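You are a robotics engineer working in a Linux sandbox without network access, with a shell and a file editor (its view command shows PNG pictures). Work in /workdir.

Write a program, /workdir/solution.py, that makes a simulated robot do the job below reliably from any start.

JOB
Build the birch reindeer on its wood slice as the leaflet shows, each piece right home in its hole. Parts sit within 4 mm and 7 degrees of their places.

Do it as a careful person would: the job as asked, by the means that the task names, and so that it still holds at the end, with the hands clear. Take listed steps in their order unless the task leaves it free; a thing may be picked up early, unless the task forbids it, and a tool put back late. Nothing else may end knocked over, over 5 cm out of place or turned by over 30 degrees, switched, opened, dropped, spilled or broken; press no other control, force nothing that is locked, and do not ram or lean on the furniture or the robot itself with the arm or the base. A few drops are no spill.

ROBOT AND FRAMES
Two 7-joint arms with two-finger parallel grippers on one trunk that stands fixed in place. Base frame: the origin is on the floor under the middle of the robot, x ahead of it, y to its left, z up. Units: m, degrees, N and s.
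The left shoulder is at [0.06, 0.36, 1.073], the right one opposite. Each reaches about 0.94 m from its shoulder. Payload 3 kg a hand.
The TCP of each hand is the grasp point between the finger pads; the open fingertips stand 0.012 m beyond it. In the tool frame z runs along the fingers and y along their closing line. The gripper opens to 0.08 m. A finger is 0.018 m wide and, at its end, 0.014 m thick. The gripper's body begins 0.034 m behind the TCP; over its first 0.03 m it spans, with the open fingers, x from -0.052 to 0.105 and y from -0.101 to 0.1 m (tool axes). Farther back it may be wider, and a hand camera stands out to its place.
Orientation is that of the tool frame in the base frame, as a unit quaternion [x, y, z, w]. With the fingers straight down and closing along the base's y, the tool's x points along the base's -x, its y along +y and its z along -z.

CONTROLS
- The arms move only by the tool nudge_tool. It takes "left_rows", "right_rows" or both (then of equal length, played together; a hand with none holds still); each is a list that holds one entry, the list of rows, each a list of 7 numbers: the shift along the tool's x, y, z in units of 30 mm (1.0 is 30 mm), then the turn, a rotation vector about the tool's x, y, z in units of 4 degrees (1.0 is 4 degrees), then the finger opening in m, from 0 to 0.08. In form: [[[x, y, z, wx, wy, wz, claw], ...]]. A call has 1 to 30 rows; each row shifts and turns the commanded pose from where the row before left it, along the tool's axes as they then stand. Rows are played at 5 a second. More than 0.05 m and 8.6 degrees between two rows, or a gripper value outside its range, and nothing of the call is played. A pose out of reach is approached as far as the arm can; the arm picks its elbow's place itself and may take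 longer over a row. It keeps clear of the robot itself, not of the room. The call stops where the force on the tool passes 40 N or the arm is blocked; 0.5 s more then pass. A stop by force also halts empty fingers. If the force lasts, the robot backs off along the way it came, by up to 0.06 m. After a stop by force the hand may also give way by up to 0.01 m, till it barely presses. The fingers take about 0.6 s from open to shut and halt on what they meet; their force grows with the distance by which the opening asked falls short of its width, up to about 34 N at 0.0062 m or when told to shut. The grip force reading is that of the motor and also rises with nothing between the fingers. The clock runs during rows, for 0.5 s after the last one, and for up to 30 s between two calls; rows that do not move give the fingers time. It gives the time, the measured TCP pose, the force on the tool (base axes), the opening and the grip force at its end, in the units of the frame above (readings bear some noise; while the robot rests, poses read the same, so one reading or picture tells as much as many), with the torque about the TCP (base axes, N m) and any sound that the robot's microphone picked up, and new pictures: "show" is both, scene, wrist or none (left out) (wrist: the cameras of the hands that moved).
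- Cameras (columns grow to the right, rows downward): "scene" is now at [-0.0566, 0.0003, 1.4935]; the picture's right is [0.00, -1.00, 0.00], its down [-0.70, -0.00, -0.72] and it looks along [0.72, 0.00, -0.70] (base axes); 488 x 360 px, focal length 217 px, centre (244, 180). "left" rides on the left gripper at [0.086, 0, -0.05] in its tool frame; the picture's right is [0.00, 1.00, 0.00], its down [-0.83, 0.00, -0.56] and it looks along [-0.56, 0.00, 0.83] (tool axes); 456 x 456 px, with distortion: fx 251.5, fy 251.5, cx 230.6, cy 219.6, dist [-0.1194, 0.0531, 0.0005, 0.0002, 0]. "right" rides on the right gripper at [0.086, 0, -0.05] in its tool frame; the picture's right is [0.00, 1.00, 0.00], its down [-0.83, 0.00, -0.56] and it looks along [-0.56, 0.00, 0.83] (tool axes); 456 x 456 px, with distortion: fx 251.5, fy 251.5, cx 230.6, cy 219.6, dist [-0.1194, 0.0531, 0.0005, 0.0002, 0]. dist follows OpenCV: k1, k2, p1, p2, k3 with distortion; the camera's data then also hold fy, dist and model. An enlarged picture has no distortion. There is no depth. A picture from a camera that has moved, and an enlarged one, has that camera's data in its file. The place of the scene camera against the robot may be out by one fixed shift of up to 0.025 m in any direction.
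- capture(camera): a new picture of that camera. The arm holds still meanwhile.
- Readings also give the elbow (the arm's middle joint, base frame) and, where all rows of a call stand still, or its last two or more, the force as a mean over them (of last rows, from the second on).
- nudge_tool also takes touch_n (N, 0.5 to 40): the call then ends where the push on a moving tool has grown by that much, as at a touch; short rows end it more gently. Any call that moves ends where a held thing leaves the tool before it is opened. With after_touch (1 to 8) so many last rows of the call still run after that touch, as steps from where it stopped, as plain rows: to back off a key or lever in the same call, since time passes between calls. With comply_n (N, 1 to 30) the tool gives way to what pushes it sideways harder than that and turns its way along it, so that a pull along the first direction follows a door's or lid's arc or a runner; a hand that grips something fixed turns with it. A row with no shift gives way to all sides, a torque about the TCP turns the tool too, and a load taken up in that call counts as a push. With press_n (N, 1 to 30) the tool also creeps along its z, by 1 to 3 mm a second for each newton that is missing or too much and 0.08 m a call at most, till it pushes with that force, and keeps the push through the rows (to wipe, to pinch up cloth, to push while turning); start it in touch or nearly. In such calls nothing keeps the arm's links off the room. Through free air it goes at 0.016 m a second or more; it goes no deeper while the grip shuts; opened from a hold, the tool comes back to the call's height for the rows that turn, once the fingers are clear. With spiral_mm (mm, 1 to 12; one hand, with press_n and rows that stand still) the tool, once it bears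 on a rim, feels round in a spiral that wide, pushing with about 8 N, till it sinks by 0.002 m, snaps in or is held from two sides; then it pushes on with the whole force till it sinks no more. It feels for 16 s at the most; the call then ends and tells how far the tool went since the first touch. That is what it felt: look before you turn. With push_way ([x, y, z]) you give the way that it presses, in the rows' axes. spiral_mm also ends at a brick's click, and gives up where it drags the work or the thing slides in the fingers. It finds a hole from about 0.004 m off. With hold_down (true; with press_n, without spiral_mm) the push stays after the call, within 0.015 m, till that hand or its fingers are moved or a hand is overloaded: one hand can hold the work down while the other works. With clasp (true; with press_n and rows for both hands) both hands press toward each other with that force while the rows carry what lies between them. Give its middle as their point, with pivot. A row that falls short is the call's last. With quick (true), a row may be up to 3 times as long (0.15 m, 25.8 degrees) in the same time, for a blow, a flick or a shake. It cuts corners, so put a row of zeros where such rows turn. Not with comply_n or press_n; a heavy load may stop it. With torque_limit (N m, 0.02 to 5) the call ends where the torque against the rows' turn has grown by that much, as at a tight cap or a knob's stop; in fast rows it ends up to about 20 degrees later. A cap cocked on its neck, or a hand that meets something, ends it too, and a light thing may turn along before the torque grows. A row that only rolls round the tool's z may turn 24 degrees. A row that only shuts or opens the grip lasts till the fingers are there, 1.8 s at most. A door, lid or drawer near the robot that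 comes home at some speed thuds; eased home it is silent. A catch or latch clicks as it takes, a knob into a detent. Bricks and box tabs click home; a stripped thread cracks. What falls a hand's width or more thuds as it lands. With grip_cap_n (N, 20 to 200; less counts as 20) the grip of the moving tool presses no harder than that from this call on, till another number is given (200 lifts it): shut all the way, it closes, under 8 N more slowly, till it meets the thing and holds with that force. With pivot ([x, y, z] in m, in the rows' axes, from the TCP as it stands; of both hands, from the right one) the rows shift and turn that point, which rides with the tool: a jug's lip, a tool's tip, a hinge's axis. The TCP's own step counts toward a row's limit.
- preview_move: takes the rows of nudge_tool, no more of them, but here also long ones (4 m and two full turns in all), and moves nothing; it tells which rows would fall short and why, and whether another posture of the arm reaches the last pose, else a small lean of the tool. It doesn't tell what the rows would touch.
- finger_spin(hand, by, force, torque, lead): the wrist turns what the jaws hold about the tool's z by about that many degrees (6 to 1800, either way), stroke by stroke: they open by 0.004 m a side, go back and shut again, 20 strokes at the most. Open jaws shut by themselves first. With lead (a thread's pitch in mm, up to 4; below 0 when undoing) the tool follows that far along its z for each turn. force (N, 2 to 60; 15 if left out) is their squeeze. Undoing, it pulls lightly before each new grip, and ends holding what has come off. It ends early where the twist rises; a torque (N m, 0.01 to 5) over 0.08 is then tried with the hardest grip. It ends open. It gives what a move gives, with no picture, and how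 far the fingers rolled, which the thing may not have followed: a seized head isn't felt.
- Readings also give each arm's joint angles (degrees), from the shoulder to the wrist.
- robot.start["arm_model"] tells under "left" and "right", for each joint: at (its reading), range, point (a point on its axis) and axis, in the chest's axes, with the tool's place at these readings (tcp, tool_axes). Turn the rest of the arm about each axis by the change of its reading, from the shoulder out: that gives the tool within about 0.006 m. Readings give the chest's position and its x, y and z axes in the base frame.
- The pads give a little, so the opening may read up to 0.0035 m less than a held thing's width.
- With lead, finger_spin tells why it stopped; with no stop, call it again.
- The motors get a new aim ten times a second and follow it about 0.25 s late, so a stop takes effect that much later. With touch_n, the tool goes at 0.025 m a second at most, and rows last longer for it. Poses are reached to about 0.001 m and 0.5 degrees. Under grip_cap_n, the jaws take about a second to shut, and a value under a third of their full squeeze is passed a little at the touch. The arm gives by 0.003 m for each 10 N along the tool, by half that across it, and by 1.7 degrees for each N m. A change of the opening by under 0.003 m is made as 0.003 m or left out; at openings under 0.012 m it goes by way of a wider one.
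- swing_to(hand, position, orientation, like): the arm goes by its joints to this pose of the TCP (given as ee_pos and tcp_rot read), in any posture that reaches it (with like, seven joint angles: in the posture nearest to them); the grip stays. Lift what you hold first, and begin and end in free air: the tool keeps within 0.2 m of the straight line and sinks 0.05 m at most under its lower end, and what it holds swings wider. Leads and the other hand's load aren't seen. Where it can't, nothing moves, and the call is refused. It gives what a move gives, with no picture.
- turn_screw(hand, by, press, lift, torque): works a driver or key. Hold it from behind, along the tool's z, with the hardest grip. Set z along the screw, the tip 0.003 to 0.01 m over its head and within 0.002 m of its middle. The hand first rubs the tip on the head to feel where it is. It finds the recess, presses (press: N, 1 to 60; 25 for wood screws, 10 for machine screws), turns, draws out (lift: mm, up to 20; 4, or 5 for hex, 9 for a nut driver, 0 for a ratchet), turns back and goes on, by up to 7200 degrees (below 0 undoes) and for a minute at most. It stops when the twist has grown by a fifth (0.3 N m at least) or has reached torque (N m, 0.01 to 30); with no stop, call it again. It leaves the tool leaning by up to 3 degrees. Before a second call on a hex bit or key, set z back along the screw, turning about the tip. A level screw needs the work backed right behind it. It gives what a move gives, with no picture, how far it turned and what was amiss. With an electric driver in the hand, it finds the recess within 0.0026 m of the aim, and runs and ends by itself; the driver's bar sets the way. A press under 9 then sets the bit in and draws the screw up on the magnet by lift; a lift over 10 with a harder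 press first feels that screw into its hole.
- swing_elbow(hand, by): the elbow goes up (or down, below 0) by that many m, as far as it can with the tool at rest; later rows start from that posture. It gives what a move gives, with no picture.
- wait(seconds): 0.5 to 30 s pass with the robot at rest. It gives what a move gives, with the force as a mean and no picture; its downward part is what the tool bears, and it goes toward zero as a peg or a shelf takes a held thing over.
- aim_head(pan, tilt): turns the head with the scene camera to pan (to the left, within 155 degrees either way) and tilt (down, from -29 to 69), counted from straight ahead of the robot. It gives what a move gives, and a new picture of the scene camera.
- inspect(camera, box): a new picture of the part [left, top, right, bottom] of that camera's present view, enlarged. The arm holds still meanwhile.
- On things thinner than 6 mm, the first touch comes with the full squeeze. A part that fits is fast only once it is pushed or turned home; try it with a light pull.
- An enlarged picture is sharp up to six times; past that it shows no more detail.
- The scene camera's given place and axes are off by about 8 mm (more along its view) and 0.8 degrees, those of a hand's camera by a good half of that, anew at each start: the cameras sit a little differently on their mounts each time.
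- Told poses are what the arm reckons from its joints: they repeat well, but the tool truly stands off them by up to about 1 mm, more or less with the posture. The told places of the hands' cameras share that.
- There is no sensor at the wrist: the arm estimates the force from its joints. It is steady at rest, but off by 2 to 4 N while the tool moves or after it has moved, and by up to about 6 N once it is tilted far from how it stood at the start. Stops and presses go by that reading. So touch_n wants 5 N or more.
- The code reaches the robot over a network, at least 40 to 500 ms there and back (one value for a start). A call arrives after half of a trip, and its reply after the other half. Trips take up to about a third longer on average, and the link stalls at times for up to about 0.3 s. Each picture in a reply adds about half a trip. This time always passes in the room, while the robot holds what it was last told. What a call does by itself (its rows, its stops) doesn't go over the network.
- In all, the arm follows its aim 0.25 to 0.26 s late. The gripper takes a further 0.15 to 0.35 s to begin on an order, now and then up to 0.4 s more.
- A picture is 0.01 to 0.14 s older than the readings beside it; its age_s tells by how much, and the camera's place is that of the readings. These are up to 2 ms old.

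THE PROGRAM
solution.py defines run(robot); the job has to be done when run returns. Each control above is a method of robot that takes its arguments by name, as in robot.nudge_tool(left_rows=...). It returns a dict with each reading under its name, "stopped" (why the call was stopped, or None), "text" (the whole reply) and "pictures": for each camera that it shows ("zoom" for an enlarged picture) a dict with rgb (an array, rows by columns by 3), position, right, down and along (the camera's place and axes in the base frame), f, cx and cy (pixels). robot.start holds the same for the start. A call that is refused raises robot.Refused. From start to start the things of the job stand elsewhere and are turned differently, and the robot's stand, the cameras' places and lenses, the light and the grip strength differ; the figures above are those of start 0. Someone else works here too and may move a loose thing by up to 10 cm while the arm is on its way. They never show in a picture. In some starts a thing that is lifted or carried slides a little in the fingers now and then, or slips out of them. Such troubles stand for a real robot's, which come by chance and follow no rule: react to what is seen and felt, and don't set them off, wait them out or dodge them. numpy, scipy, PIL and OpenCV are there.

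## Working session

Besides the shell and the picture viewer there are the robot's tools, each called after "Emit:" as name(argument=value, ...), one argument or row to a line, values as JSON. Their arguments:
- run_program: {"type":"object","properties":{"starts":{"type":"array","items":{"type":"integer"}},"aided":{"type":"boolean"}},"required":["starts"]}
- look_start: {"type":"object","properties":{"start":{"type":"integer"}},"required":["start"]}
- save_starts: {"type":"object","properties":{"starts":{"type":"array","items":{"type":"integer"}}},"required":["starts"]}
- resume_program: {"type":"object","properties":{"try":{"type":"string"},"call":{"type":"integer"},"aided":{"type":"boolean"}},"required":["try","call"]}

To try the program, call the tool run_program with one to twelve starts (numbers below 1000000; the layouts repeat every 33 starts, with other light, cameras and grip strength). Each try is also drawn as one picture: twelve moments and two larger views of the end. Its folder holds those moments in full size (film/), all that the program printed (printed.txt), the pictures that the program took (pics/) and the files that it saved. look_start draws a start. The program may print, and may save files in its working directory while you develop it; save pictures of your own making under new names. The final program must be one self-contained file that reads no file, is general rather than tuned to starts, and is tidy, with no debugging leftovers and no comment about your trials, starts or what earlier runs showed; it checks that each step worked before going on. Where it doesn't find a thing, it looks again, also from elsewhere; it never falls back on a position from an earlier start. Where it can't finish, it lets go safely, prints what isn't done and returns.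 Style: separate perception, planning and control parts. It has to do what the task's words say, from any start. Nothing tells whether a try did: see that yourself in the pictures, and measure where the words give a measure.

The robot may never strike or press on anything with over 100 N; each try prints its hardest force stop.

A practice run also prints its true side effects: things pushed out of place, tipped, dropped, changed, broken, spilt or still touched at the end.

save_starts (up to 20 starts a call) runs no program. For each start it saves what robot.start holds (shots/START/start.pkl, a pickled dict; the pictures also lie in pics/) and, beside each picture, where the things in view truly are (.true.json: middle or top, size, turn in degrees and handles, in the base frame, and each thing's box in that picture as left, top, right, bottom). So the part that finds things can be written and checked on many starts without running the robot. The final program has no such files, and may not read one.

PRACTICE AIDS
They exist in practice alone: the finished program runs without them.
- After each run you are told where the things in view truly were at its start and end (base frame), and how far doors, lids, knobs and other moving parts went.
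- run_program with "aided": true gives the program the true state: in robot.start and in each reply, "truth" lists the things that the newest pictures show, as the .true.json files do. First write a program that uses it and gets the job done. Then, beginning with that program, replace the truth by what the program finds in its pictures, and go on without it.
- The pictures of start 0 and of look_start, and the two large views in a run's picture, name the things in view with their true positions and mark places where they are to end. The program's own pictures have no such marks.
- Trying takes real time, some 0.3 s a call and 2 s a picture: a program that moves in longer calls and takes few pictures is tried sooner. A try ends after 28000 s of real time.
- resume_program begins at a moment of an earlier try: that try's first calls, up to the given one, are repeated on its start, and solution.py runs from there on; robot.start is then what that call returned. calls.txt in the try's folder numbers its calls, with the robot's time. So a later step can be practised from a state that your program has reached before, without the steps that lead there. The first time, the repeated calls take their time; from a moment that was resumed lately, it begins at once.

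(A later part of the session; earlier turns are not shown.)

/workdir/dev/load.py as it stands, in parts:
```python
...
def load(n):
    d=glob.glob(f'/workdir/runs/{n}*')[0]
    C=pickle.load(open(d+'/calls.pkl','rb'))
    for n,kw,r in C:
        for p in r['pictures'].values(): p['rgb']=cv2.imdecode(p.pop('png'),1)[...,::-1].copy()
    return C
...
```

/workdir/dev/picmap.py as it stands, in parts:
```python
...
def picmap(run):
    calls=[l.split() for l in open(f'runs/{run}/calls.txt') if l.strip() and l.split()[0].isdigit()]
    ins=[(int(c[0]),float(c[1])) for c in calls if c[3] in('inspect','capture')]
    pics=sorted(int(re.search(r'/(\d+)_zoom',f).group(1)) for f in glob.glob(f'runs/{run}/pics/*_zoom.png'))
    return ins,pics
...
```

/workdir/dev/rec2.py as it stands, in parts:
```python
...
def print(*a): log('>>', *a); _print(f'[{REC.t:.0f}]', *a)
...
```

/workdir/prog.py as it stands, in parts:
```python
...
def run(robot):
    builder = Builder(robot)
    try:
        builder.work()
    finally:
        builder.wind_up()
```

Emit:
run_program(
  starts=[260,261,262,263,264,265,266,267,269,270],
)

```text
start 260: the program ran to its end; ended at 1055 s after 708 calls; force stops 0; side effects: none; picture: runs/054_start260/film.png
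truly, at the start (base frame, m): small birch slice middle [0.804, 0.123, 0.752], turned -164.0 degrees; thin birch leg middle [0.67, 0.405, 0.788], turned -108.0 degrees; thin birch leg middle [0.727, 0.386, 0.788], turned -108.0 degrees; thin birch leg middle [0.653, 0.352, 0.788], turned -108.0 degrees; thin birch leg middle [0.71, 0.334, 0.788], turned -108.0 degrees; reindeer body middle [0.653, -0.142, 0.761], turned -107.0 degrees; thick birch neck middle [0.635, 0.205, 0.77], turned 77.0 degrees; red collar ring middle [0.801, 0.322, 0.747], turned 90.0 degrees; reindeer head middle [0.635, 0.116, 0.757], turned 153.0 degrees; brown antler middle [0.758, -0.192, 0.781], turned 0.0 degrees; brown antler middle [0.758, -0.147, 0.781], turned 0.0 degrees; red nose middle [0.903, -0.127, 0.758], turned 103.0 degrees; white pompom tail middle [0.831, -0.037, 0.76], turned -113.0 degrees; antler block middle [0.74, -0.12, 0.75], turned 0.0 degrees; leg block middle [0.682, 0.343, 0.75], turned -108.0 degrees; boxwood pick middle [0.668, 0.51, 0.773], turned -90.0 degrees
truly, at the end (base frame, m): small birch slice middle [0.804, 0.123, 0.752], turned -164.0 degrees; thin birch leg middle [0.842, 0.145, 0.792], turned 146.0 degrees; thin birch leg middle [0.767, 0.101, 0.792], turned -124.0 degrees; thin birch leg middle [0.847, 0.124, 0.792], turned 30.0 degrees; thin birch leg middle [0.761, 0.122, 0.792], turned -123.0 degrees; reindeer body middle [0.804, 0.123, 0.844], turned 16.0 degrees; thick birch neck middle [0.761, 0.111, 0.878], turned 75.0 degrees; red collar ring middle [0.761, 0.112, 0.873], turned 77.0 degrees; reindeer head middle [0.745, 0.106, 0.91], turned 17.0 degrees; brown antler middle [0.747, 0.134, 0.947], turned 107.0 degrees; brown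 antler middle [0.762, 0.085, 0.947], turned -73.0 degrees; red nose middle [0.709, 0.095, 0.903], turned -82.0 degrees; white pompom tail middle [0.856, 0.138, 0.868], turned -112.0 degrees; boxwood pick middle [0.668, 0.51, 0.773], turned -90.0 degrees; brass candle cup middle [0.647, 0.585, 0.756], turned -90.0 degrees; boxwood pick middle [0.746, 0.51, 0.773], turned -90.0 degrees
The leg is in.
The leg is in.
The leg is in.
The leg is in.
The body is in.
The neck is in.
The neck is turned tight.
The tail is in.
The collar is in.
The head is in.
The antler is in.
Setback: the left hand fell short of its goal.
The antler is in.
The nose is in.
The reindeer is built, and every piece was seen in its place.

start 261: the program ran to its end; ended at 2806 s after 1445 calls; force stops 0; side effects: rd nose on the floor; picture: runs/054_start261/film.png
truly, at the start (base frame, m): small birch slice middle [0.716, 0.037, 0.752], turned -88.0 degrees; thin birch leg middle [0.62, 0.35, 0.788], turned -90.0 degrees; thin birch leg middle [0.68, 0.35, 0.788], turned -90.0 degrees; thin birch leg middle [0.62, 0.295, 0.788], turned -90.0 degrees; thin birch leg middle [0.68, 0.295, 0.788], turned -90.0 degrees; reindeer body middle [0.6, -0.178, 0.761], turned 94.0 degrees; thick birch neck middle [0.743, 0.38, 0.77], turned 25.0 degrees; red collar ring middle [0.563, 0.193, 0.747], turned 61.0 degrees; reindeer head middle [0.753, 0.229, 0.757], turned 7.0 degrees; brown antler middle [0.698, -0.255, 0.781], turned -12.0 degrees; brown antler middle [0.708, -0.211, 0.781], turned -12.0 degrees; red nose middle [0.879, -0.214, 0.758], turned 39.0 degrees; white pompom tail middle [0.774, 0.156, 0.76], turned -140.0 degrees; antler block middle [0.696, -0.181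, 0.75], turned -12.0 degrees; boxwood pick middle [0.618, 0.46, 0.773], turned -90.0 degrees; leg block middle [0.65, 0.295, 0.75], turned -90.0 degrees
truly, at the end (base frame, m): small birch slice middle [0.716, 0.037, 0.752], turned -88.0 degrees; thin birch leg middle [0.728, -0.004, 0.792], turned 137.0 degrees; thin birch leg middle [0.726, 0.08, 0.792], turned -103.0 degrees; thin birch leg middle [0.703, 0.079, 0.792], turned -73.0 degrees; thin birch leg middle [0.706, -0.005, 0.792], turned -73.0 degrees; reindeer body middle [0.716, 0.038, 0.844], turned 92.0 degrees; thick birch neck middle [0.718, -0.007, 0.878], turned -88.0 degrees; red collar ring middle [0.717, -0.007, 0.873], turned 55.0 degrees; reindeer head middle [0.719, -0.023, 0.91], turned 92.0 degrees; brown antler middle [0.693, -0.014, 0.948], turned -179.0 degrees; brown antler middle [0.745, -0.012, 0.947], turned 2.0 degrees; red nose middle [0.577, -0.1, 0.007], turned -26.0 degrees; white pompom tail middle [0.714, 0.091, 0.868], turned -33.0 degrees; boxwood pick middle [0.618, 0.46, 0.773], turned -90.0 degrees; brass candle cup middle [0.597, 0.535, 0.756], turned -90.0 degrees; brass candle cup middle [0.597, 0.605, 0.756], turned -90.0 degrees
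The leg is in.
The leg is in.
The leg is in.
The leg is in.
Setback: the slice is not where it was.
The body is in.
The neck is in.
The neck is turned tight.
The tail is in.
The collar is in.
Setback: the head is no longer in the left hand.
The head is in.
The antler is in.
The antler is in.
Setback: the nose cannot be put in as it is held.
Setback: the nose could not be taken up.
Setback: the nose is no longer in the right hand.
Setback: no nose is to be seen.
Setback: no nose is to be seen.
Setback: no nose is to be seen.
Setback: no nose is to be seen.
Setback: no nose is to be seen.
Setback: no nose is to be seen.
Setback: no nose is to be seen.
Setback: no nose is to be seen.
Setback: no nose is to be seen.
Not done: nose

start 262: the program ran to its end; ended at 1029 s after 661 calls; force stops 0; side effects: none; picture: runs/054_start262/film.png
truly, at the start (base frame, m): small birch slice middle [0.738, -0.081, 0.752], turned -94.0 degrees; thin birch leg middle [0.638, 0.268, 0.788], turned -97.0 degrees; thin birch leg middle [0.697, 0.261, 0.788], turned -97.0 degrees; thin birch leg middle [0.631, 0.214, 0.788], turned -97.0 degrees; thin birch leg middle [0.691, 0.206, 0.788], turned -97.0 degrees; reindeer body middle [0.8, -0.254, 0.761], turned 70.0 degrees; thick birch neck middle [0.571, 0.306, 0.77], turned 16.0 degrees; red collar ring middle [0.807, 0.066, 0.747], turned -115.0 degrees; reindeer head middle [0.594, 0.064, 0.757], turned -120.0 degrees; brown antler middle [0.684, -0.35, 0.781], turned 9.0 degrees; brown antler middle [0.677, -0.306, 0.781], turned 9.0 degrees; red nose middle [0.589, -0.345, 0.758], turned -17.0 degrees; white pompom tail middle [0.562, -0.227, 0.76], turned 159.0 degrees; leg block middle [0.661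, 0.21, 0.75], turned -97.0 degrees; boxwood pick middle [0.618, 0.36, 0.773], turned -90.0 degrees; boxwood pick middle [0.696, 0.36, 0.773], turned -90.0 degrees
truly, at the end (base frame, m): small birch slice middle [0.738, -0.08, 0.752], turned -94.0 degrees; thin birch leg middle [0.73, -0.037, 0.792], turned -60.0 degrees; thin birch leg middle [0.752, -0.039, 0.792], turned 90.0 degrees; thin birch leg middle [0.746, -0.123, 0.792], turned -129.0 degrees; thin birch leg middle [0.724, -0.121, 0.792], turned -4.0 degrees; reindeer body middle [0.738, -0.08, 0.844], turned 86.0 degrees; thick birch neck middle [0.735, -0.125, 0.878], turned -93.0 degrees; red collar ring middle [0.736, -0.124, 0.873], turned -89.0 degrees; reindeer head middle [0.734, -0.141, 0.91], turned 86.0 degrees; brown antler middle [0.761, -0.132, 0.947], turned -3.0 degrees; brown antler middle [0.71, -0.13, 0.948], turned 176.0 degrees; red nose middle [0.732, -0.178, 0.903], turned -4.0 degrees; white pompom tail middle [0.742, -0.026, 0.868], turned 125.0 degrees; brass candle cup middle [0.597, 0.505, 0.756], turned -90.0 degrees; brass candle cup middle [0.597, 0.435, 0.756], turned -90.0 degrees; brass candle cup middle [0.597, 0.575, 0.756], turned -90.0 degrees
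The leg is in.
The leg is in.
The leg is in.
The leg is in.
The body is in.
The neck is in.
The neck is turned tight.
The tail is in.
The collar is in.
The head is in.
The antler is in.
The antler is in.
The nose is in.
The reindeer is built, and every piece was seen in its place.

start 263: the program ran to its end; ended at 1221 s after 749 calls; force stops 0; side effects: none; picture: runs/054_start263/film.png
truly, at the start (base frame, m): small birch slice middle [0.737, -0.029, 0.752], turned -87.0 degrees; thin birch leg middle [0.656, 0.339, 0.788], turned -106.0 degrees; thin birch leg middle [0.714, 0.322, 0.788], turned -106.0 degrees; thin birch leg middle [0.641, 0.286, 0.788], turned -106.0 degrees; thin birch leg middle [0.699, 0.269, 0.788], turned -106.0 degrees; reindeer body middle [0.611, -0.234, 0.761], turned -101.0 degrees; thick birch neck middle [0.771, 0.273, 0.77], turned 14.0 degrees; red collar ring middle [0.585, 0.019, 0.747], turned 99.0 degrees; reindeer head middle [0.598, -0.064, 0.757], turned -137.0 degrees; brown antler middle [0.74, -0.292, 0.781], turned 2.0 degrees; brown antler middle [0.738, -0.247, 0.781], turned 2.0 degrees; red nose middle [0.728, 0.104, 0.758], turned 107.0 degrees; white pompom tail middle [0.826, -0.204, 0.76], turned 53.0 degrees; leg block middle [0.67, 0.277, 0.75], turned -106.0 degrees; boxwood pick middle [0.618, 0.41, 0.773], turned -90.0 degrees; boxwood pick middle [0.696, 0.41, 0.773], turned -90.0 degrees
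truly, at the end (base frame, m): small birch slice middle [0.736, -0.029, 0.752], turned -87.0 degrees; thin birch leg middle [0.749, -0.07, 0.792], turned -27.0 degrees; thin birch leg middle [0.745, 0.013, 0.792], turned -72.0 degrees; thin birch leg middle [0.727, -0.071, 0.792], turned 1.0 degrees; thin birch leg middle [0.723, 0.012, 0.792], turned -118.0 degrees; reindeer body middle [0.736, -0.029, 0.844], turned -87.0 degrees; thick birch neck middle [0.734, 0.016, 0.878], turned 32.0 degrees; red collar ring middle [0.735, 0.016, 0.873], turned -168.0 degrees; reindeer head middle [0.733, 0.032, 0.91], turned -88.0 degrees; brown antler middle [0.759, 0.023, 0.947], turned 2.0 degrees; brown antler middle [0.708, 0.021, 0.947], turned -177.0 degrees; red nose middle [0.732, 0.07, 0.903], turned 10.0 degrees; white pompom tail middle [0.739, -0.083, 0.868], turned 71.0 degrees; boxwood pick middle [0.618, 0.41, 0.773], turned -90.0 degrees; brass candle cup middle [0.597, 0.485, 0.756], turned -90.0 degrees; brass candle cup middle [0.597, 0.555, 0.756], turned -90.0 degrees
The leg is in.
The leg is in.
The leg is in.
The leg is in.
Setback: the body is not where it was.
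The body is in.
The neck is in.
The neck is turned tight.
The tail is in.
The collar is in.
The head is in.
The antler is in.
The antler is in.
The nose is in.
The reindeer is built, and every piece was seen in its place.

start 264: the program ran to its end; ended at 1122 s after 705 calls; force stops 0; side effects: none; picture: runs/054_start264/film.png
truly, at the start (base frame, m): small birch slice middle [0.75, 0.065, 0.752], turned 105.0 degrees; thin birch leg middle [0.764, 0.393, 0.788], turned -104.0 degrees; thin birch leg middle [0.822, 0.378, 0.788], turned -104.0 degrees; thin birch leg middle [0.75, 0.34, 0.788], turned -104.0 degrees; thin birch leg middle [0.808, 0.325, 0.788], turned -104.0 degrees; reindeer body middle [0.6, -0.176, 0.761], turned 91.0 degrees; thick birch neck middle [0.576, 0.124, 0.77], turned 6.0 degrees; red collar ring middle [0.617, -0.064, 0.747], turned 64.0 degrees; reindeer head middle [0.79, -0.145, 0.757], turned -11.0 degrees; brown antler middle [0.687, -0.264, 0.781], turned -9.0 degrees; brown antler middle [0.694, -0.22, 0.781], turned -9.0 degrees; red nose middle [0.577, -0.003, 0.758], turned -84.0 degrees; white pompom tail middle [0.77, -0.219, 0.76], turned 170.0 degrees; boxwood pick middle [0.618, 0.46, 0.773], turned -90.0 degrees; boxwood pick middle [0.696, 0.46, 0.773], turned -90.0 degrees; leg block middle [0.779, 0.332, 0.75], turned -104.0 degrees
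truly, at the end (base frame, m): small birch slice middle [0.75, 0.065, 0.752], turned 106.0 degrees; thin birch leg middle [0.749, 0.109, 0.792], turned -103.0 degrees; thin birch leg middle [0.728, 0.103, 0.792], turned -164.0 degrees; thin birch leg middle [0.772, 0.028, 0.792], turned -133.0 degrees; thin birch leg middle [0.751, 0.022, 0.792], turned 121.0 degrees; reindeer body middle [0.75, 0.065, 0.844], turned 106.0 degrees; thick birch neck middle [0.763, 0.022, 0.878], turned 15.0 degrees; red collar ring middle [0.762, 0.022, 0.873], turned -82.0 degrees; reindeer head middle [0.768, 0.007, 0.91], turned 107.0 degrees; brown antler middle [0.741, 0.009, 0.948], turned -163.0 degrees; brown antler middle [0.79, 0.024, 0.947], turned 18.0 degrees; red nose middle [0.779, -0.029, 0.903], turned 72.0 degrees; white pompom tail middle [0.735, 0.117, 0.868], turned -69.0 degrees; boxwood pick middle [0.618, 0.46, 0.773], turned -90.0 degrees; brass candle cup middle [0.597, 0.535, 0.756], turned -90.0 degrees; brass candle cup middle [0.597, 0.605, 0.756], turned -90.0 degrees
The leg is in.
The leg is in.
The leg is in.
The leg is in.
The body is in.
The neck is in.
The neck is turned tight.
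The tail is in.
The collar is in.
The head is in.
The antler is in.
The antler is in.
The nose is in.
The reindeer is built, and every piece was seen in its place.

start 265: the program ran to its end; ended at 970 s after 650 calls; force stops 0; side effects: none; picture: runs/054_start265/film.png
truly, at the start (base frame, m): small birch slice middle [0.738, 0.02, 0.752], turned -90.0 degrees; thin birch leg middle [0.616, 0.262, 0.788], turned -91.0 degrees; thin birch leg middle [0.676, 0.261, 0.788], turned -91.0 degrees; thin birch leg middle [0.615, 0.207, 0.788], turned -91.0 degrees; thin birch leg middle [0.675, 0.206, 0.788], turned -91.0 degrees; reindeer body middle [0.599, -0.308, 0.761], turned -106.0 degrees; thick birch neck middle [0.554, 0.264, 0.77], turned -40.0 degrees; red collar ring middle [0.764, 0.163, 0.747], turned 22.0 degrees; reindeer head middle [0.589, -0.007, 0.757], turned 40.0 degrees; brown antler middle [0.703, -0.318, 0.781], turned -7.0 degrees; brown antler middle [0.709, -0.273, 0.781], turned -7.0 degrees; red nose middle [0.834, -0.174, 0.758], turned -99.0 degrees; white pompom tail middle [0.564, -0.196, 0.76], turned -51.0 degrees; boxwood pick middle [0.618, 0.36, 0.773], turned -90.0 degrees; boxwood pick middle [0.696, 0.36, 0.773], turned -90.0 degrees; antler block middle [0.695, -0.244, 0.75], turned -7.0 degrees
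truly, at the end (base frame, m): small birch slice middle [0.738, 0.02, 0.752], turned -90.0 degrees; thin birch leg middle [0.749, 0.062, 0.792], turned -91.0 degrees; thin birch leg middle [0.727, 0.062, 0.792], turned -61.0 degrees; thin birch leg middle [0.749, -0.022, 0.792], turned -105.0 degrees; thin birch leg middle [0.727, -0.022, 0.792], turned -61.0 degrees; reindeer body middle [0.738, 0.02, 0.844], turned 90.0 degrees; thick birch neck middle [0.738, -0.024, 0.878], turned -59.0 degrees; red collar ring middle [0.737, -0.024, 0.873], turned 112.0 degrees; reindeer head middle [0.738, -0.04, 0.91], turned 90.0 degrees; brown antler middle [0.712, -0.031, 0.947], turned -180.0 degrees; brown antler middle [0.764, -0.03, 0.947], turned 1.0 degrees; red nose middle [0.738, -0.079, 0.903], turned -170.0 degrees; white pompom tail middle [0.738, 0.074, 0.868], turned -21.0 degrees; brass candle cup middle [0.597, 0.505, 0.756], turned -90.0 degrees; brass candle cup middle [0.597, 0.435, 0.756], turned -90.0 degrees; brass candle cup middle [0.597, 0.575, 0.756], turned -90.0 degrees
The leg is in.
The leg is in.
The leg is in.
The leg is in.
The body is in.
The neck is in.
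The neck is turned tight.
The tail is in.
The collar is in.
The head is in.
The antler is in.
The antler is in.
The nose is in.
The reindeer is built, and every piece was seen in its place.

start 266: the program ran to its end; ended at 1012 s after 668 calls; force stops 0; side effects: none; picture: runs/054_start266/film.png
truly, at the start (base frame, m): small birch slice middle [0.725, 0.08, 0.752], turned -90.0 degrees; thin birch leg middle [0.669, 0.431, 0.788], turned -81.0 degrees; thin birch leg middle [0.728, 0.44, 0.788], turned -81.0 degrees; thin birch leg middle [0.677, 0.377, 0.788], turned -81.0 degrees; thin birch leg middle [0.736, 0.386, 0.788], turned -81.0 degrees; reindeer body middle [0.581, -0.133, 0.761], turned 92.0 degrees; thick birch neck middle [0.74, 0.235, 0.77], turned 94.0 degrees; red collar ring middle [0.597, 0.127, 0.747], turned 61.0 degrees; reindeer head middle [0.639, 0.226, 0.757], turned -36.0 degrees; brown antler middle [0.728, -0.19, 0.781], turned -5.0 degrees; brown antler middle [0.731, -0.145, 0.781], turned -5.0 degrees; red nose middle [0.645, -0.166, 0.758], turned -175.0 degrees; white pompom tail middle [0.749, 0.188, 0.76], turned 8.0 degrees; antler block middle [0.716, -0.116, 0.75], turned -5.0 degrees; brass candle cup middle [0.597, 0.725, 0.756], turned -90.0 degrees; brass candle cup middle [0.597, 0.655, 0.756], turned -90.0 degrees
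truly, at the end (base frame, m): small birch slice middle [0.724, 0.08, 0.752], turned -90.0 degrees; thin birch leg middle [0.735, 0.122, 0.792], turned -151.0 degrees; thin birch leg middle [0.713, 0.038, 0.792], turned -54.0 degrees; thin birch leg middle [0.735, 0.038, 0.792], turned -112.0 degrees; reindeer body middle [0.724, 0.08, 0.844], turned 90.0 degrees; thick birch neck middle [0.724, 0.035, 0.878], turned 91.0 degrees; red collar ring middle [0.723, 0.036, 0.873], turned 51.0 degrees; reindeer head middle [0.724, 0.019, 0.91], turned 89.0 degrees; brown antler middle [0.699, 0.029, 0.947], turned 179.0 degrees; brown antler middle [0.75, 0.029, 0.947], turned -1.0 degrees; red nose middle [0.723, -0.018, 0.903], turned -153.0 degrees; white pompom tail middle [0.724, 0.134, 0.868], turned -6.0 degrees; boxwood pick middle [0.618, 0.51, 0.773], turned -90.0 degrees; brass candle cup middle [0.597, 0.585, 0.756], turned -90.0 degrees; boxwood pick middle [0.696, 0.51, 0.773], turned -90.0 degrees; brass candle cup middle [0.597, 0.655, 0.756], turned -90.0 degrees
The leg is in.
The leg is in.
The leg is in.
The leg is in.
The body is in.
The neck is in.
The neck is turned tight.
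The tail is in.
The collar is in.
The head is in.
The antler is in.
The antler is in.
The nose is in.
The reindeer is built, and every piece was seen in its place.

start 267: the program ran to its end; ended at 998 s after 663 calls; force stops 0; side effects: none; picture: runs/054_start267/film.png
truly, at the start (base frame, m): small birch slice middle [0.724, 0.123, 0.752], turned 175.0 degrees; thin birch leg middle [0.699, 0.397, 0.788], turned -110.0 degrees; reindeer body middle [0.592, -0.093, 0.761], turned 90.0 degrees; thick birch neck middle [0.761, 0.305, 0.77], turned 51.0 degrees; red collar ring middle [0.58, 0.214, 0.747], turned -157.0 degrees; reindeer head middle [0.579, 0.034, 0.757], turned -90.0 degrees; brown antler middle [0.728, -0.199, 0.781], turned 7.0 degrees; brown antler middle [0.722, -0.155, 0.781], turned 7.0 degrees; red nose middle [0.832, -0.039, 0.758], turned 23.0 degrees; white pompom tail middle [0.579, -0.22, 0.76], turned -166.0 degrees; antler block middle [0.701, -0.13, 0.75], turned 7.0 degrees; brass candle cup middle [0.597, 0.655, 0.756], turned -90.0 degrees; brass candle cup middle [0.597, 0.725, 0.756], turned -90.0 degrees; brass candle cup middle [0.597, 0.585, 0.756], turned -90.0 degrees; boxwood pick middle [0.618, 0.51, 0.773], turned -90.0 degrees; silver ball pick middle [0.645, 0.862, 0.773], turned -90.0 degrees
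truly, at the end (base frame, m): small birch slice middle [0.724, 0.123, 0.752], turned 175.0 degrees; thin birch leg middle [0.767, 0.131, 0.792], turned 65.0 degrees; thin birch leg middle [0.765, 0.109, 0.792], turned 153.0 degrees; thin birch leg middle [0.681, 0.115, 0.792], turned 114.0 degrees; thin birch leg middle [0.683, 0.137, 0.792], turned -131.0 degrees; reindeer body middle [0.724, 0.123, 0.844], turned -4.0 degrees; thick birch neck middle [0.679, 0.126, 0.878], turned 25.0 degrees; red collar ring middle [0.679, 0.127, 0.873], turned -161.0 degrees; reindeer head middle [0.663, 0.128, 0.91], turned -4.0 degrees; brown antler middle [0.671, 0.102, 0.947], turned -94.0 degrees; brown antler middle [0.674, 0.153, 0.947], turned 86.0 degrees; red nose middle [0.626, 0.13, 0.903], turned -93.0 degrees; white pompom tail middle [0.778, 0.12, 0.868], turned -140.0 degrees; boxwood pick middle [0.618, 0.51, 0.773], turned -90.0 degrees; brass candle cup middle [0.597, 0.585, 0.756], turned -90.0 degrees; boxwood pick middle [0.696, 0.51, 0.773], turned -90.0 degrees
The leg is in.
The leg is in.
The leg is in.
The leg is in.
The body is in.
The neck is in.
The neck is turned tight.
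The tail is in.
The collar is in.
The head is in.
The antler is in.
The antler is in.
The nose is in.
The reindeer is built, and every piece was seen in its place.

start 269: the program ran to its end; ended at 1079 s after 685 calls; force stops 0; side effects: none; picture: runs/054_start269/film.png
truly, at the start (base frame, m): small birch slice middle [0.775, 0.067, 0.752], turned 48.0 degrees; thin birch leg middle [0.671, 0.349, 0.788], turned -92.0 degrees; thin birch leg middle [0.731, 0.347, 0.788], turned -92.0 degrees; thin birch leg middle [0.669, 0.294, 0.788], turned -92.0 degrees; thin birch leg middle [0.729, 0.292, 0.788], turned -92.0 degrees; reindeer body middle [0.638, -0.149, 0.761], turned -109.0 degrees; thick birch neck middle [0.616, 0.264, 0.77], turned -156.0 degrees; red collar ring middle [0.622, 0.117, 0.747], turned -41.0 degrees; reindeer head middle [0.805, 0.269, 0.757], turned 89.0 degrees; brown antler middle [0.753, -0.227, 0.781], turned -4.0 degrees; brown antler middle [0.756, -0.183, 0.781], turned -4.0 degrees; red nose middle [0.867, -0.159, 0.758], turned -129.0 degrees; white pompom tail middle [0.634, 0.063, 0.76], turned 91.0 degrees; antler block middle [0.741, -0.154, 0.75], turned -4.0 degrees; boxwood pick middle [0.668, 0.46, 0.773], turned -90.0 degrees; leg block middle [0.699, 0.293, 0.75], turned -92.0 degrees
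truly, at the end (base frame, m): small birch slice middle [0.776, 0.067, 0.752], turned 48.0 degrees; thin birch leg middle [0.756, 0.028, 0.792], turned 123.0 degrees; thin birch leg middle [0.796, 0.106, 0.792], turned -148.0 degrees; thin birch leg middle [0.812, 0.091, 0.792], turned 63.0 degrees; thin birch leg middle [0.739, 0.043, 0.792], turned -103.0 degrees; reindeer body middle [0.776, 0.067, 0.844], turned 49.0 degrees; thick birch neck middle [0.746, 0.033, 0.878], turned -132.0 degrees; red collar ring middle [0.746, 0.034, 0.873], turned 52.0 degrees; reindeer head middle [0.736, 0.021, 0.91], turned 48.0 degrees; brown antler middle [0.723, 0.045, 0.947], turned 139.0 degrees; brown antler middle [0.761, 0.011, 0.947], turned -42.0 degrees; red nose middle [0.71, -0.008, 0.903], turned 158.0 degrees; white pompom tail middle [0.811, 0.108, 0.868], turned 79.0 degrees; boxwood pick middle [0.668, 0.46, 0.773], turned -90.0 degrees; brass candle cup middle [0.647, 0.535, 0.756], turned -90.0 degrees; brass candle cup middle [0.647, 0.605, 0.756], turned -90.0 degrees
The leg is in.
The leg is in.
The leg is in.
The leg is in.
The body is in.
The neck is in.
The neck is turned tight.
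The tail is in.
The collar is in.
The head is in.
The antler is in.
The antler is in.
The nose is in.
The reindeer is built, and every piece was seen in its place.

start 270: the program ran to its end; ended at 1185 s after 718 calls; force stops 0; side effects: none; picture: runs/054_start270/film.png
truly, at the start (base frame, m): small birch slice middle [0.733, -0.031, 0.752], turned -89.0 degrees; thin birch leg middle [0.648, 0.323, 0.788], turned -79.0 degrees; thin birch leg middle [0.707, 0.334, 0.788], turned -79.0 degrees; thin birch leg middle [0.658, 0.269, 0.788], turned -79.0 degrees; thin birch leg middle [0.717, 0.28, 0.788], turned -79.0 degrees; reindeer body middle [0.631, -0.248, 0.761], turned -91.0 degrees; thick birch neck middle [0.695, 0.158, 0.77], turned 117.0 degrees; red collar ring middle [0.889, 0.266, 0.747], turned -4.0 degrees; reindeer head middle [0.839, 0.142, 0.757], turned 27.0 degrees; brown antler middle [0.764, -0.295, 0.781], turned -11.0 degrees; brown antler middle [0.772, -0.251, 0.781], turned -11.0 degrees; red nose middle [0.873, -0.139, 0.758], turned 12.0 degrees; white pompom tail middle [0.621, -0.082, 0.76], turned -13.0 degrees; leg block middle [0.687, 0.274, 0.75], turned -79.0 degrees; boxwood pick middle [0.668, 0.41, 0.773], turned -90.0 degrees; boxwood pick middle [0.746, 0.41, 0.773], turned -90.0 degrees
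truly, at the end (base frame, m): small birch slice middle [0.733, -0.031, 0.752], turned -89.0 degrees; thin birch leg middle [0.721, 0.01, 0.792], turned -109.0 degrees; thin birch leg middle [0.744, -0.073, 0.792], turned -104.0 degrees; thin birch leg middle [0.722, -0.074, 0.792], turned 54.0 degrees; thin birch leg middle [0.743, 0.011, 0.792], turned 160.0 degrees; reindeer body middle [0.733, -0.031, 0.844], turned -89.0 degrees; thick birch neck middle [0.733, 0.014, 0.878], turned 1.0 degrees; red collar ring middle [0.733, 0.013, 0.873], turned 12.0 degrees; reindeer head middle [0.733, 0.03, 0.91], turned -90.0 degrees; brown antler middle [0.707, 0.02, 0.947], turned -180.0 degrees; brown antler middle [0.758, 0.02, 0.947], turned 0.0 degrees; red nose middle [0.733, 0.067, 0.903], turned -12.0 degrees; white pompom tail middle [0.734, -0.085, 0.868], turned -43.0 degrees; boxwood pick middle [0.668, 0.41, 0.773], turned -90.0 degrees; brass candle cup middle [0.647, 0.485, 0.756], turned -90.0 degrees; brass candle cup middle [0.647, 0.555, 0.756], turned -90.0 degrees
The leg is in.
The leg is in.
The leg is in.
The leg is in.
The body is in.
The neck is in.
The neck is turned tight.
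The tail is in.
The collar is in.
The head is in.
The antler is in.
The antler is in.
The nose is in.
The reindeer is built, and every piece was seen in its place.
```

```bash
cd /workdir && export OMP_NUM_THREADS=1 && cat mont.py | head -20; cat dev/picmap.py | head; for r in 054_start261 052_start257 054_start266; do echo $r; ls runs/$r/pics/*.png | wc -l; done; python - <<'EOF'
import json,glob,numpy as np
from scipy.spatial.transform import Rotation
for r in ('054_start261','052_start257'):
    F=sorted(glob.glob(f'runs/{r}/pics/*.json'),key=lambda f:int(f.split('/')[-1].split('_')[0]))
    F=[f for f in F if 'true' not in f]
    out=[]
    for f in F:
        j=json.load(open(f)); out.append((f.split('/')[-1].split('_')[0],round(j['f'])))
    s=''.join('W' if 325<z<345 else '.' for _,z in out); print(r,len(out)); print(s)
EOF
```

```text
import sys, cv2, numpy as np
# usage: mont.py out cols scale files...
out=sys.argv[1]; cols=int(sys.argv[2]); sc=float(sys.argv[3]); fs=sys.argv[4:]
ims=[cv2.imread(f) for f in fs]
ims=[cv2.resize(i,None,fx=sc,fy=sc,interpolation=cv2.INTER_CUBIC if sc>=1 else cv2.INTER_AREA) for i in ims]
h=max(i.shape[0] for i in ims); w=max(i.shape[1] for i in ims)
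rows=(len(ims)+cols-1)//cols
M=np.zeros((rows*h,cols*w,3),np.uint8)
for k,i in enumerate(ims):
    r,c=divmod(k,cols); M[r*h:r*h+i.shape[0],c*w:c*w+i.shape[1]]=i
    cv2.putText(M,'/'.join(fs[k].split('/')[-3::2])[-30:],(c*w+3,r*h+12),cv2.FONT_HERSHEY_SIMPLEX,0.4,(0,255,255),1)
cv2.imwrite(out,M)
import sys,glob,re
def picmap(run):
    calls=[l.split() for l in open(f'runs/{run}/calls.txt') if l.strip() and l.split()[0].isdigit()]
    ins=[(int(c[0]),float(c[1])) for c in calls if c[3] in('inspect','capture')]
    pics=sorted(int(re.search(r'/(\d+)_zoom',f).group(1)) for f in glob.glob(f'runs/{run}/pics/*_zoom.png'))
    return ins,pics
if __name__=='__main__':
    ins,pics=picmap(sys.argv[1]); print(len(ins),len(pics))
    a,b=map(int,sys.argv[2:4])
    print([(c,t,p) for (c,t),p in zip(ins,pics) if a<=c<=b])
054_start261
304
052_start257
253
054_start266
120
054_start261 304
..................................W...............W.........................................................................W.W.................................................................................................................................................................................
052_start257 253
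.............................................................................................................................................................................................................................................................
```

```bash
cd /workdir && export OMP_NUM_THREADS=1 && cat > /tmp/seq.py <<'EOF'
import json,glob,sys,numpy as np
sys.path.insert(0,'dev'); from picmap import picmap
r=sys.argv[1]; ins,pics=picmap(r)
J=[json.load(open(glob.glob(f'runs/{r}/pics/*{p:03d}_zoom.json')[0])) for p in pics]
f0=J[0]['f']; wide=lambda j:abs(j['f']-f0)<4
print(''.join('W' if wide(j) else '.' for j in J))
a,b=map(int,sys.argv[2:4])
for k,((c,t),p,j) in enumerate(zip(ins,pics,J)):
    if a<=k<b and not wide(j): print(k,'call',c,t,'pic',p,np.round(j['position'],2),round(j['f']))
EOF
python /tmp/seq.py 054_start261 0 0; python /tmp/seq.py 052_start257 0 0; python mont.py /tmp/m266.png 4 0.7 $(ls runs/054_start266/pics/*_zoom.png | sort -V | tail -4)
```

```text
WWWWWWWWWW.......W.W.W....W...........W.......W...WWW...W.......W..W.W........W........WWWWWWWWWW.............W.W..........................WWWWWWWWWW..................WWWWWWWWWW................WWWWWWWWWW..WWWWWWWWWW..WWWWWWWWWW..WWWWWWWWWW..WWWWWWWWWW..WWWWWWWWWW..WWWWWWWWWW..WWWWWWWWWW..WWWWWWWWWW..
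WWWWWWWWWW......W.......W..............................................WWWWWWWWWW.....................................WWWWWWWWWW..WWWWWWWWWW..WWWWWWWWWW..WWWWWWWWWW..WWWWWWWWWW..WWWWWWWWWW..WWWWWWWWWW..WWWWWWWWWW..WWWWWWWWWW..WWWWWWWWWW..WWWWWWWWWW..
```

View /tmp/m266.png

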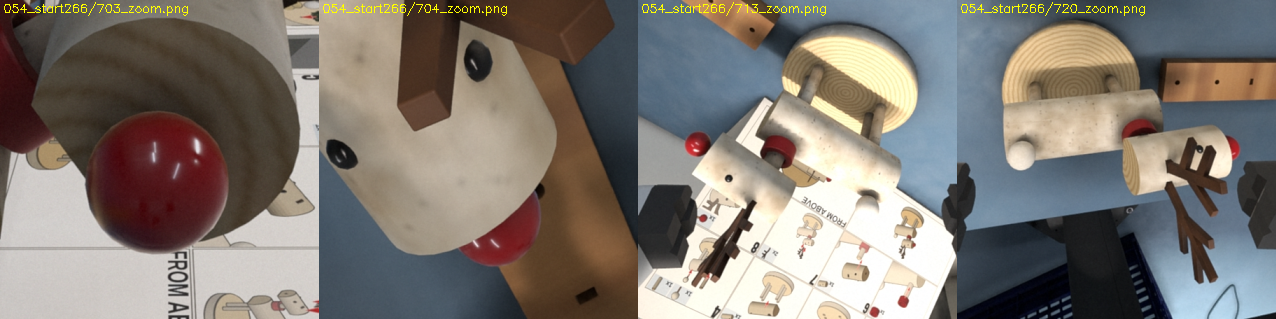

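```bash
cd /workdir && export OMP_NUM_THREADS=1 && python /tmp/seq.py 054_start261 128 194 | awk '{printf "%s:c%s:p%s ", $1,$3,$6}'; echo; python /tmp/seq.py 052_start257 108 119; python - <<'EOF'
import sys,glob,subprocess; sys.path.insert(0,'dev'); from picmap import picmap
def m(out,r,ks,cols,sc):
    ins,p=picmap(r); subprocess.run(['python','mont.py',out,str(cols),str(sc)]+[glob.glob(f'runs/{r}/pics/*{p[k]:03d}_zoom.png')[0] for k in ks])
m('/tmp/m261.png','054_start261',[*range(132,139),*range(151,167),*range(179,193)],8,0.42)
m('/tmp/m257.png','052_start257',range(110,118),8,0.42)
m('/tmp/m266.png','054_start266',range(50,66),8,0.42)
EOF
```

```text
WWWWWWWWWW.......W.W.W....W...........W.......W...WWW...W.......W..W.W........W........WWWWWWWWWW.............W.W..........................WWWWWWWWWW..................WWWWWWWWWW................WWWWWWWWWW..WWWWWWWWWW..WWWWWWWWWW..WWWWWWWWWW..WWWWWWWWWW..WWWWWWWWWW..WWWWWWWWWW..WWWWWWWWWW..WWWWWWWWWW..:c:p 128:c698:p755 129:c712:p770 130:c716:p774 131:c717:p775 132:c730:p788 133:c731:p789 134:c743:p802 135:c746:p805 136:c747:p806 137:c758:p817 138:c759:p818 149:c812:p872 150:c817:p878 151:c825:p886 152:c828:p889 153:c835:p896 154:c841:p903 155:c845:p907 156:c848:p910 157:c853:p915 158:c856:p918 159:c863:p926 160:c869:p932 161:c873:p936 162:c876:p939 163:c881:p944 164:c884:p947 165:c889:p953 166:c893:p957 177:c938:p1003 178:c942:p1007 179:c950:p1015 180:c953:p1018 181:c958:p1023 182:c962:p1027 183:c967:p1032 184:c971:p1037 185:c976:p1042 186:c979:p1045 187:c985:p1051 188:c990:p1056 189:c994:p1060 190:c997:p1063 191:c1001:p1068 192:c1004:p1071 
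WWWWWWWWWW......W.......W..............................................WWWWWWWWWW.....................................WWWWWWWWWW..WWWWWWWWWW..WWWWWWWWWW..WWWWWWWWWW..WWWWWWWWWW..WWWWWWWWWW..WWWWWWWWWW..WWWWWWWWWW..WWWWWWWWWW..WWWWWWWWWW..WWWWWWWWWW..
108 call 580 1034.3 pic 637 [0.85 0.1  1.  ] 931
109 call 583 1038.5 pic 640 [0.85 0.1  1.  ] 931
110 call 584 1038.9 pic 641 [ 0.81 -0.15  1.04] 346
111 call 602 1058.7 pic 659 [ 0.81 -0.15  1.02] 352
112 call 603 1059.1 pic 660 [0.85 0.1  1.  ] 1034
113 call 605 1061.7 pic 662 [ 0.81 -0.15  1.01] 353
114 call 606 1062.1 pic 663 [0.85 0.1  1.  ] 1053
115 call 611 1070.5 pic 668 [ 0.81 -0.15  1.07] 826
116 call 612 1070.9 pic 669 [0.85 0.1  1.  ] 1478
117 call 620 1087.7 pic 678 [ 0.78 -0.38  0.82] 911
```

View /tmp/m266.png

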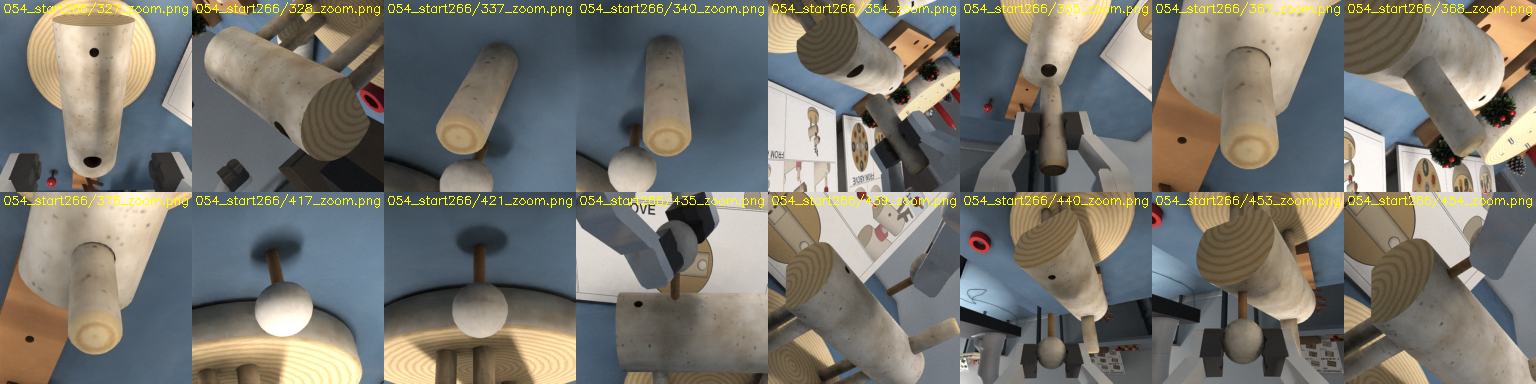

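View /tmp/m261.png

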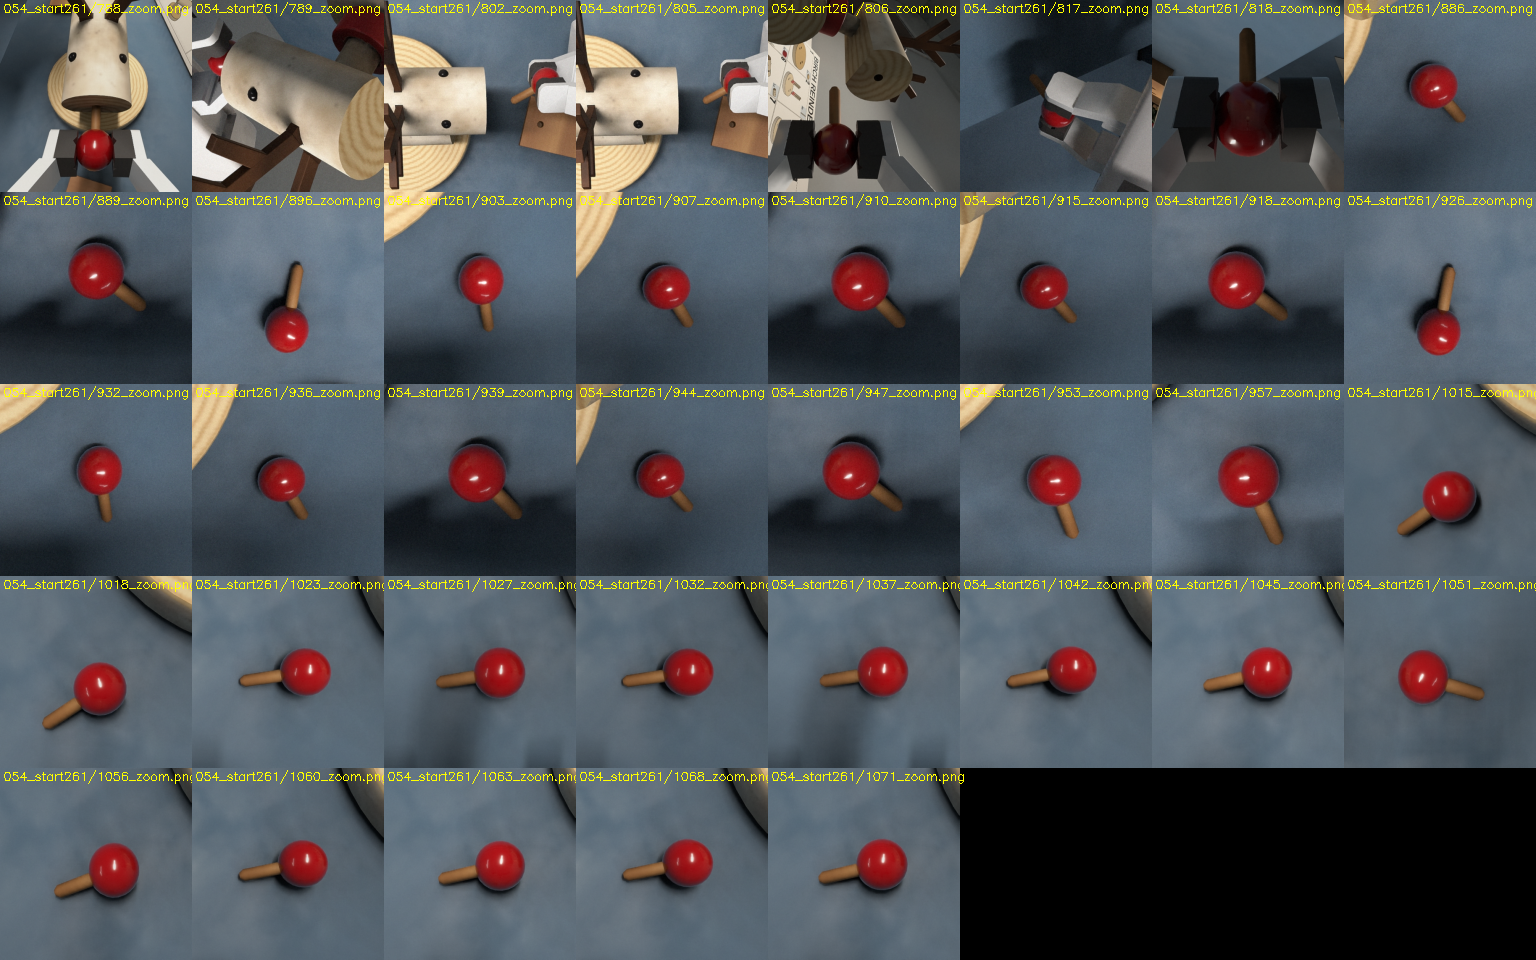

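View /tmp/m257.png

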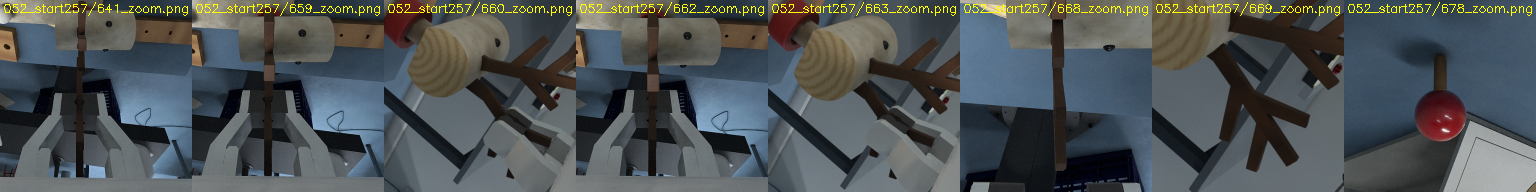

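```bash
cd /workdir; awk '$1>=618 && $1<=642' runs/052_start257/calls.txt | awk '{printf "%s:%s:%s ",$1,$2,substr($4,1,2)}'; echo; awk '$1>=712 && $1<=765' runs/054_start261/calls.txt | awk '{printf "%s:%s:%s ",$1,$2,substr($4,1,2)}'; echo;  awk '$1>=1000 && $1<=1026' runs/054_start261/calls.txt | awk '{printf "%s:%s:%s ",$1,$2,substr($4,1,2)}'; echo; python /tmp/seq.py 054_start261 128 167 | tail -n +2; sed -n '/^def measure_loose/,/^def measure_held/p;/^def pin_pose/,/^def [a-z_]*(/p' src/35_edges.py | cut -c1-140
```

```text
618:1085.0:sw 619:1087.4:nu 620:1087.7:in 621:1090.0:nu 622:1092.9:nu 623:1094.1:nu 624:1095.2:nu 625:1096.6:nu 626:1098.4:nu 627:1100.9:nu 628:1102.3:nu 629:1104.2:sw 630:1106.1:sw 631:1107.7:nu 632:1109.2:nu 633:1110.9:sw 634:1112.5:sw 635:1114.2:nu 636:1114.5:in 637:1116.3:sw 638:1117.9:nu 639:1118.2:in 640:1121.1:sw 641:1124.0:sw 642:1125.5:nu 
712:1249.6:in 713:1252.3:sw 714:1254.3:sw 715:1255.8:nu 716:1256.0:in 717:1256.4:in 718:1258.4:nu 719:1259.8:nu 720:1260.7:nu 721:1261.7:nu 722:1262.6:nu 723:1263.5:nu 724:1264.7:nu 725:1265.6:nu 726:1266.6:nu 727:1267.5:nu 728:1268.5:nu 729:1270.2:nu 730:1270.4:in 731:1270.8:in 732:1275.9:nu 733:1278.3:sw 734:1279.9:sw 735:1282.2:nu 736:1283.8:nu 737:1286.2:sw 738:1288.6:sw 739:1291.3:nu 740:1294.4:sw 741:1296.6:sw 742:1298.2:nu 743:1298.4:in 744:1300.3:sw 745:1301.8:nu 746:1302.0:in 747:1302.4:in 748:1311.6:sw 749:1314.0:sw 750:1315.6:nu 751:1317.4:nu 752:1319.5:sw 753:1321.5:sw 754:1323.8:nu 755:1328.0:sw 756:1331.0:sw 757:1332.5:nu 758:1332.8:in 759:1333.2:in 760:1338.6:sw 761:1341.7:sw 762:1343.2:nu 763:1344.6:nu 764:1345.5:nu 765:1346.5:nu 
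1000:1988.6:nu 1001:1988.8:in 1002:1990.3:sw 1003:1991.9:nu 1004:1992.1:in 1005:2000.0:nu 1006:2003.0:nu 1007:2004.1:nu 1008:2005.0:nu 1009:2006.7:nu 1010:2008.7:nu 1011:2012.7:nu 1012:2015.5:sw 1013:2017.8:sw 1014:2018.8:nu 1015:2020.8:sw 1016:2022.8:sw 1017:2024.4:nu 1018:2025.9:nu 1019:2027.5:sw 1020:2029.3:sw 1021:2030.8:nu 1022:2031.0:in 1023:2032.6:sw 1024:2034.2:nu 1025:2034.4:in 1026:2037.5:sw 
128 call 698 1222.6 pic 755 [ 0.75 -0.21  0.82] 874
129 call 712 1249.6 pic 770 [0.86 0.08 1.07] 1009
130 call 716 1256.0 pic 774 [0.55 0.12 0.98] 1074
131 call 717 1256.4 pic 775 [ 0.72 -0.12  1.  ] 366
132 call 730 1270.4 pic 788 [ 0.72 -0.1   1.  ] 408
133 call 731 1270.8 pic 789 [0.55 0.12 0.98] 1190
134 call 743 1298.4 pic 802 [ 0.69 -0.07  1.15] 872
135 call 746 1302.0 pic 805 [ 0.69 -0.07  1.15] 872
136 call 747 1302.4 pic 806 [ 0.66 -0.15  0.83] 506
137 call 758 1332.8 pic 817 [0.75 0.15 1.  ] 1478
138 call 759 1333.2 pic 818 [ 0.58 -0.15  0.8 ] 735
149 call 812 1430.0 pic 872 [0.46 0.03 1.01] 420
150 call 817 1439.6 pic 878 [ 0.88 -0.14  1.05] 393
151 call 825 1471.7 pic 886 [0.71 0.03 1.01] 1394
152 call 828 1476.0 pic 889 [ 0.66 -0.06  0.89] 972
153 call 835 1508.2 pic 896 [ 0.53 -0.14  0.99] 1387
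154 call 841 1520.2 pic 903 [0.68 0.06 1.01] 1405
155 call 845 1542.4 pic 907 [0.71 0.04 1.01] 1396
156 call 848 1546.6 pic 910 [ 0.67 -0.06  0.89] 1027
157 call 853 1570.2 pic 915 [0.71 0.02 1.01] 1393
158 call 856 1574.6 pic 918 [ 0.66 -0.06  0.89] 990
159 call 863 1606.6 pic 926 [ 0.53 -0.14  0.99] 1387
160 call 869 1618.6 pic 932 [0.68 0.06 1.01] 1407
161 call 873 1640.6 pic 936 [0.7  0.04 1.01] 1394
162 call 876 1644.7 pic 939 [ 0.67 -0.05  0.89] 1027
163 call 881 1667.5 pic 944 [0.71 0.02 1.01] 1393
164 call 884 1671.9 pic 947 [ 0.66 -0.06  0.89] 990
165 call 889 1696.4 pic 953 [0.65 0.04 0.98] 1414
166 call 893 1701.6 pic 957 [ 0.64 -0.04  0.91] 1175
def pin_pose(finders, kind, guess, ground):
    """Finds a pin's ball near a guess, and then the way that its shank points, which has to suit the ball's height."""
    head = kind.solids[:1]
    centre = measure(finders, Kind(kind.name, kind.colour, head, [], rounded=head, spins=True), guess, FALLEN_LEEWAY).pose[:3, 3]

    def merit(rest, handicap=0):
        pose = frame(rest[:3, :3], centre)
        seen = fit(finders, kind, pose, pose, SHANK_LEEWAY)
        return seen.evidence - handicap - 30 * ramp(abs(centre[2] - ground - rest[2, 3]), 4 * MM, 10 * MM), seen.pose

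    on_tip, on_ball, lying = kind.rests
    options = [merit(on_tip), merit(on_ball)] + [merit(turn(Z, angle) @ lying) for angle in range(0, 360, 6)]
    if centre[2] - ground < on_ball[2, 3] + 8 * MM:
        options += [merit(on_ball @ turn(Z, angle) @ turn(Y, lean), 8)
                    for lean in range(8, 49, 8) for angle in np.linspace(0, 360, lean * 3 // 4, endpoint=False)]
    return max(options, key=lambda option: option[0])[1]


def measure_loose(finders, thing, ground):
def measure_loose(finders, thing, ground):
    """The best sighting of a loose thing that wide views have shown. They may have mistaken its one end for the
    other, they do not show how far a log has rolled, and of a pin they show no more than the ball."""
    kind, middle = thing.kind, 17 if thing.kind is ANTLER else 0
    guesses = [pin_pose(finders, kind, thing.pose, ground) if kind in PINS else thing.pose]
    guesses += [] if kind.spins else [thing.pose @ at_mm(middle) @ turn(Z, 180) @ at_mm(-middle)]
    resting = [pose for guess in guesses if (pose := kind.at_rest(guess, ground)) is not None]
    sightings = [measure(finders, kind, pose, STANDING_LEEWAY) for pose in resting]
    if max([s.support for s in sightings], default=0) < 0.65:
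        for guess in guesses:
            seen = measure(finders, kind, guess, FALLEN_LEEWAY)
            sightings.append(replace(seen, support=seen.support - 0.06 * bool(resting)))
            if kind in LOGS and abs(guess[2, 0]) < 0.3:
                level = shift(*guess[:2, 3], ground + kind.solids[0].radius) @ turn(Z, heading(guess[:3, 0]))
                sightings += [measure(finders, kind, level @ turn(X, roll), ROLLING_LEEWAY.about(level))
                              for roll in range(60, 301, 30)]
    return max(sightings, key=lambda s: s.support)


def measure_held(finders, thing, tool, leeway):
```

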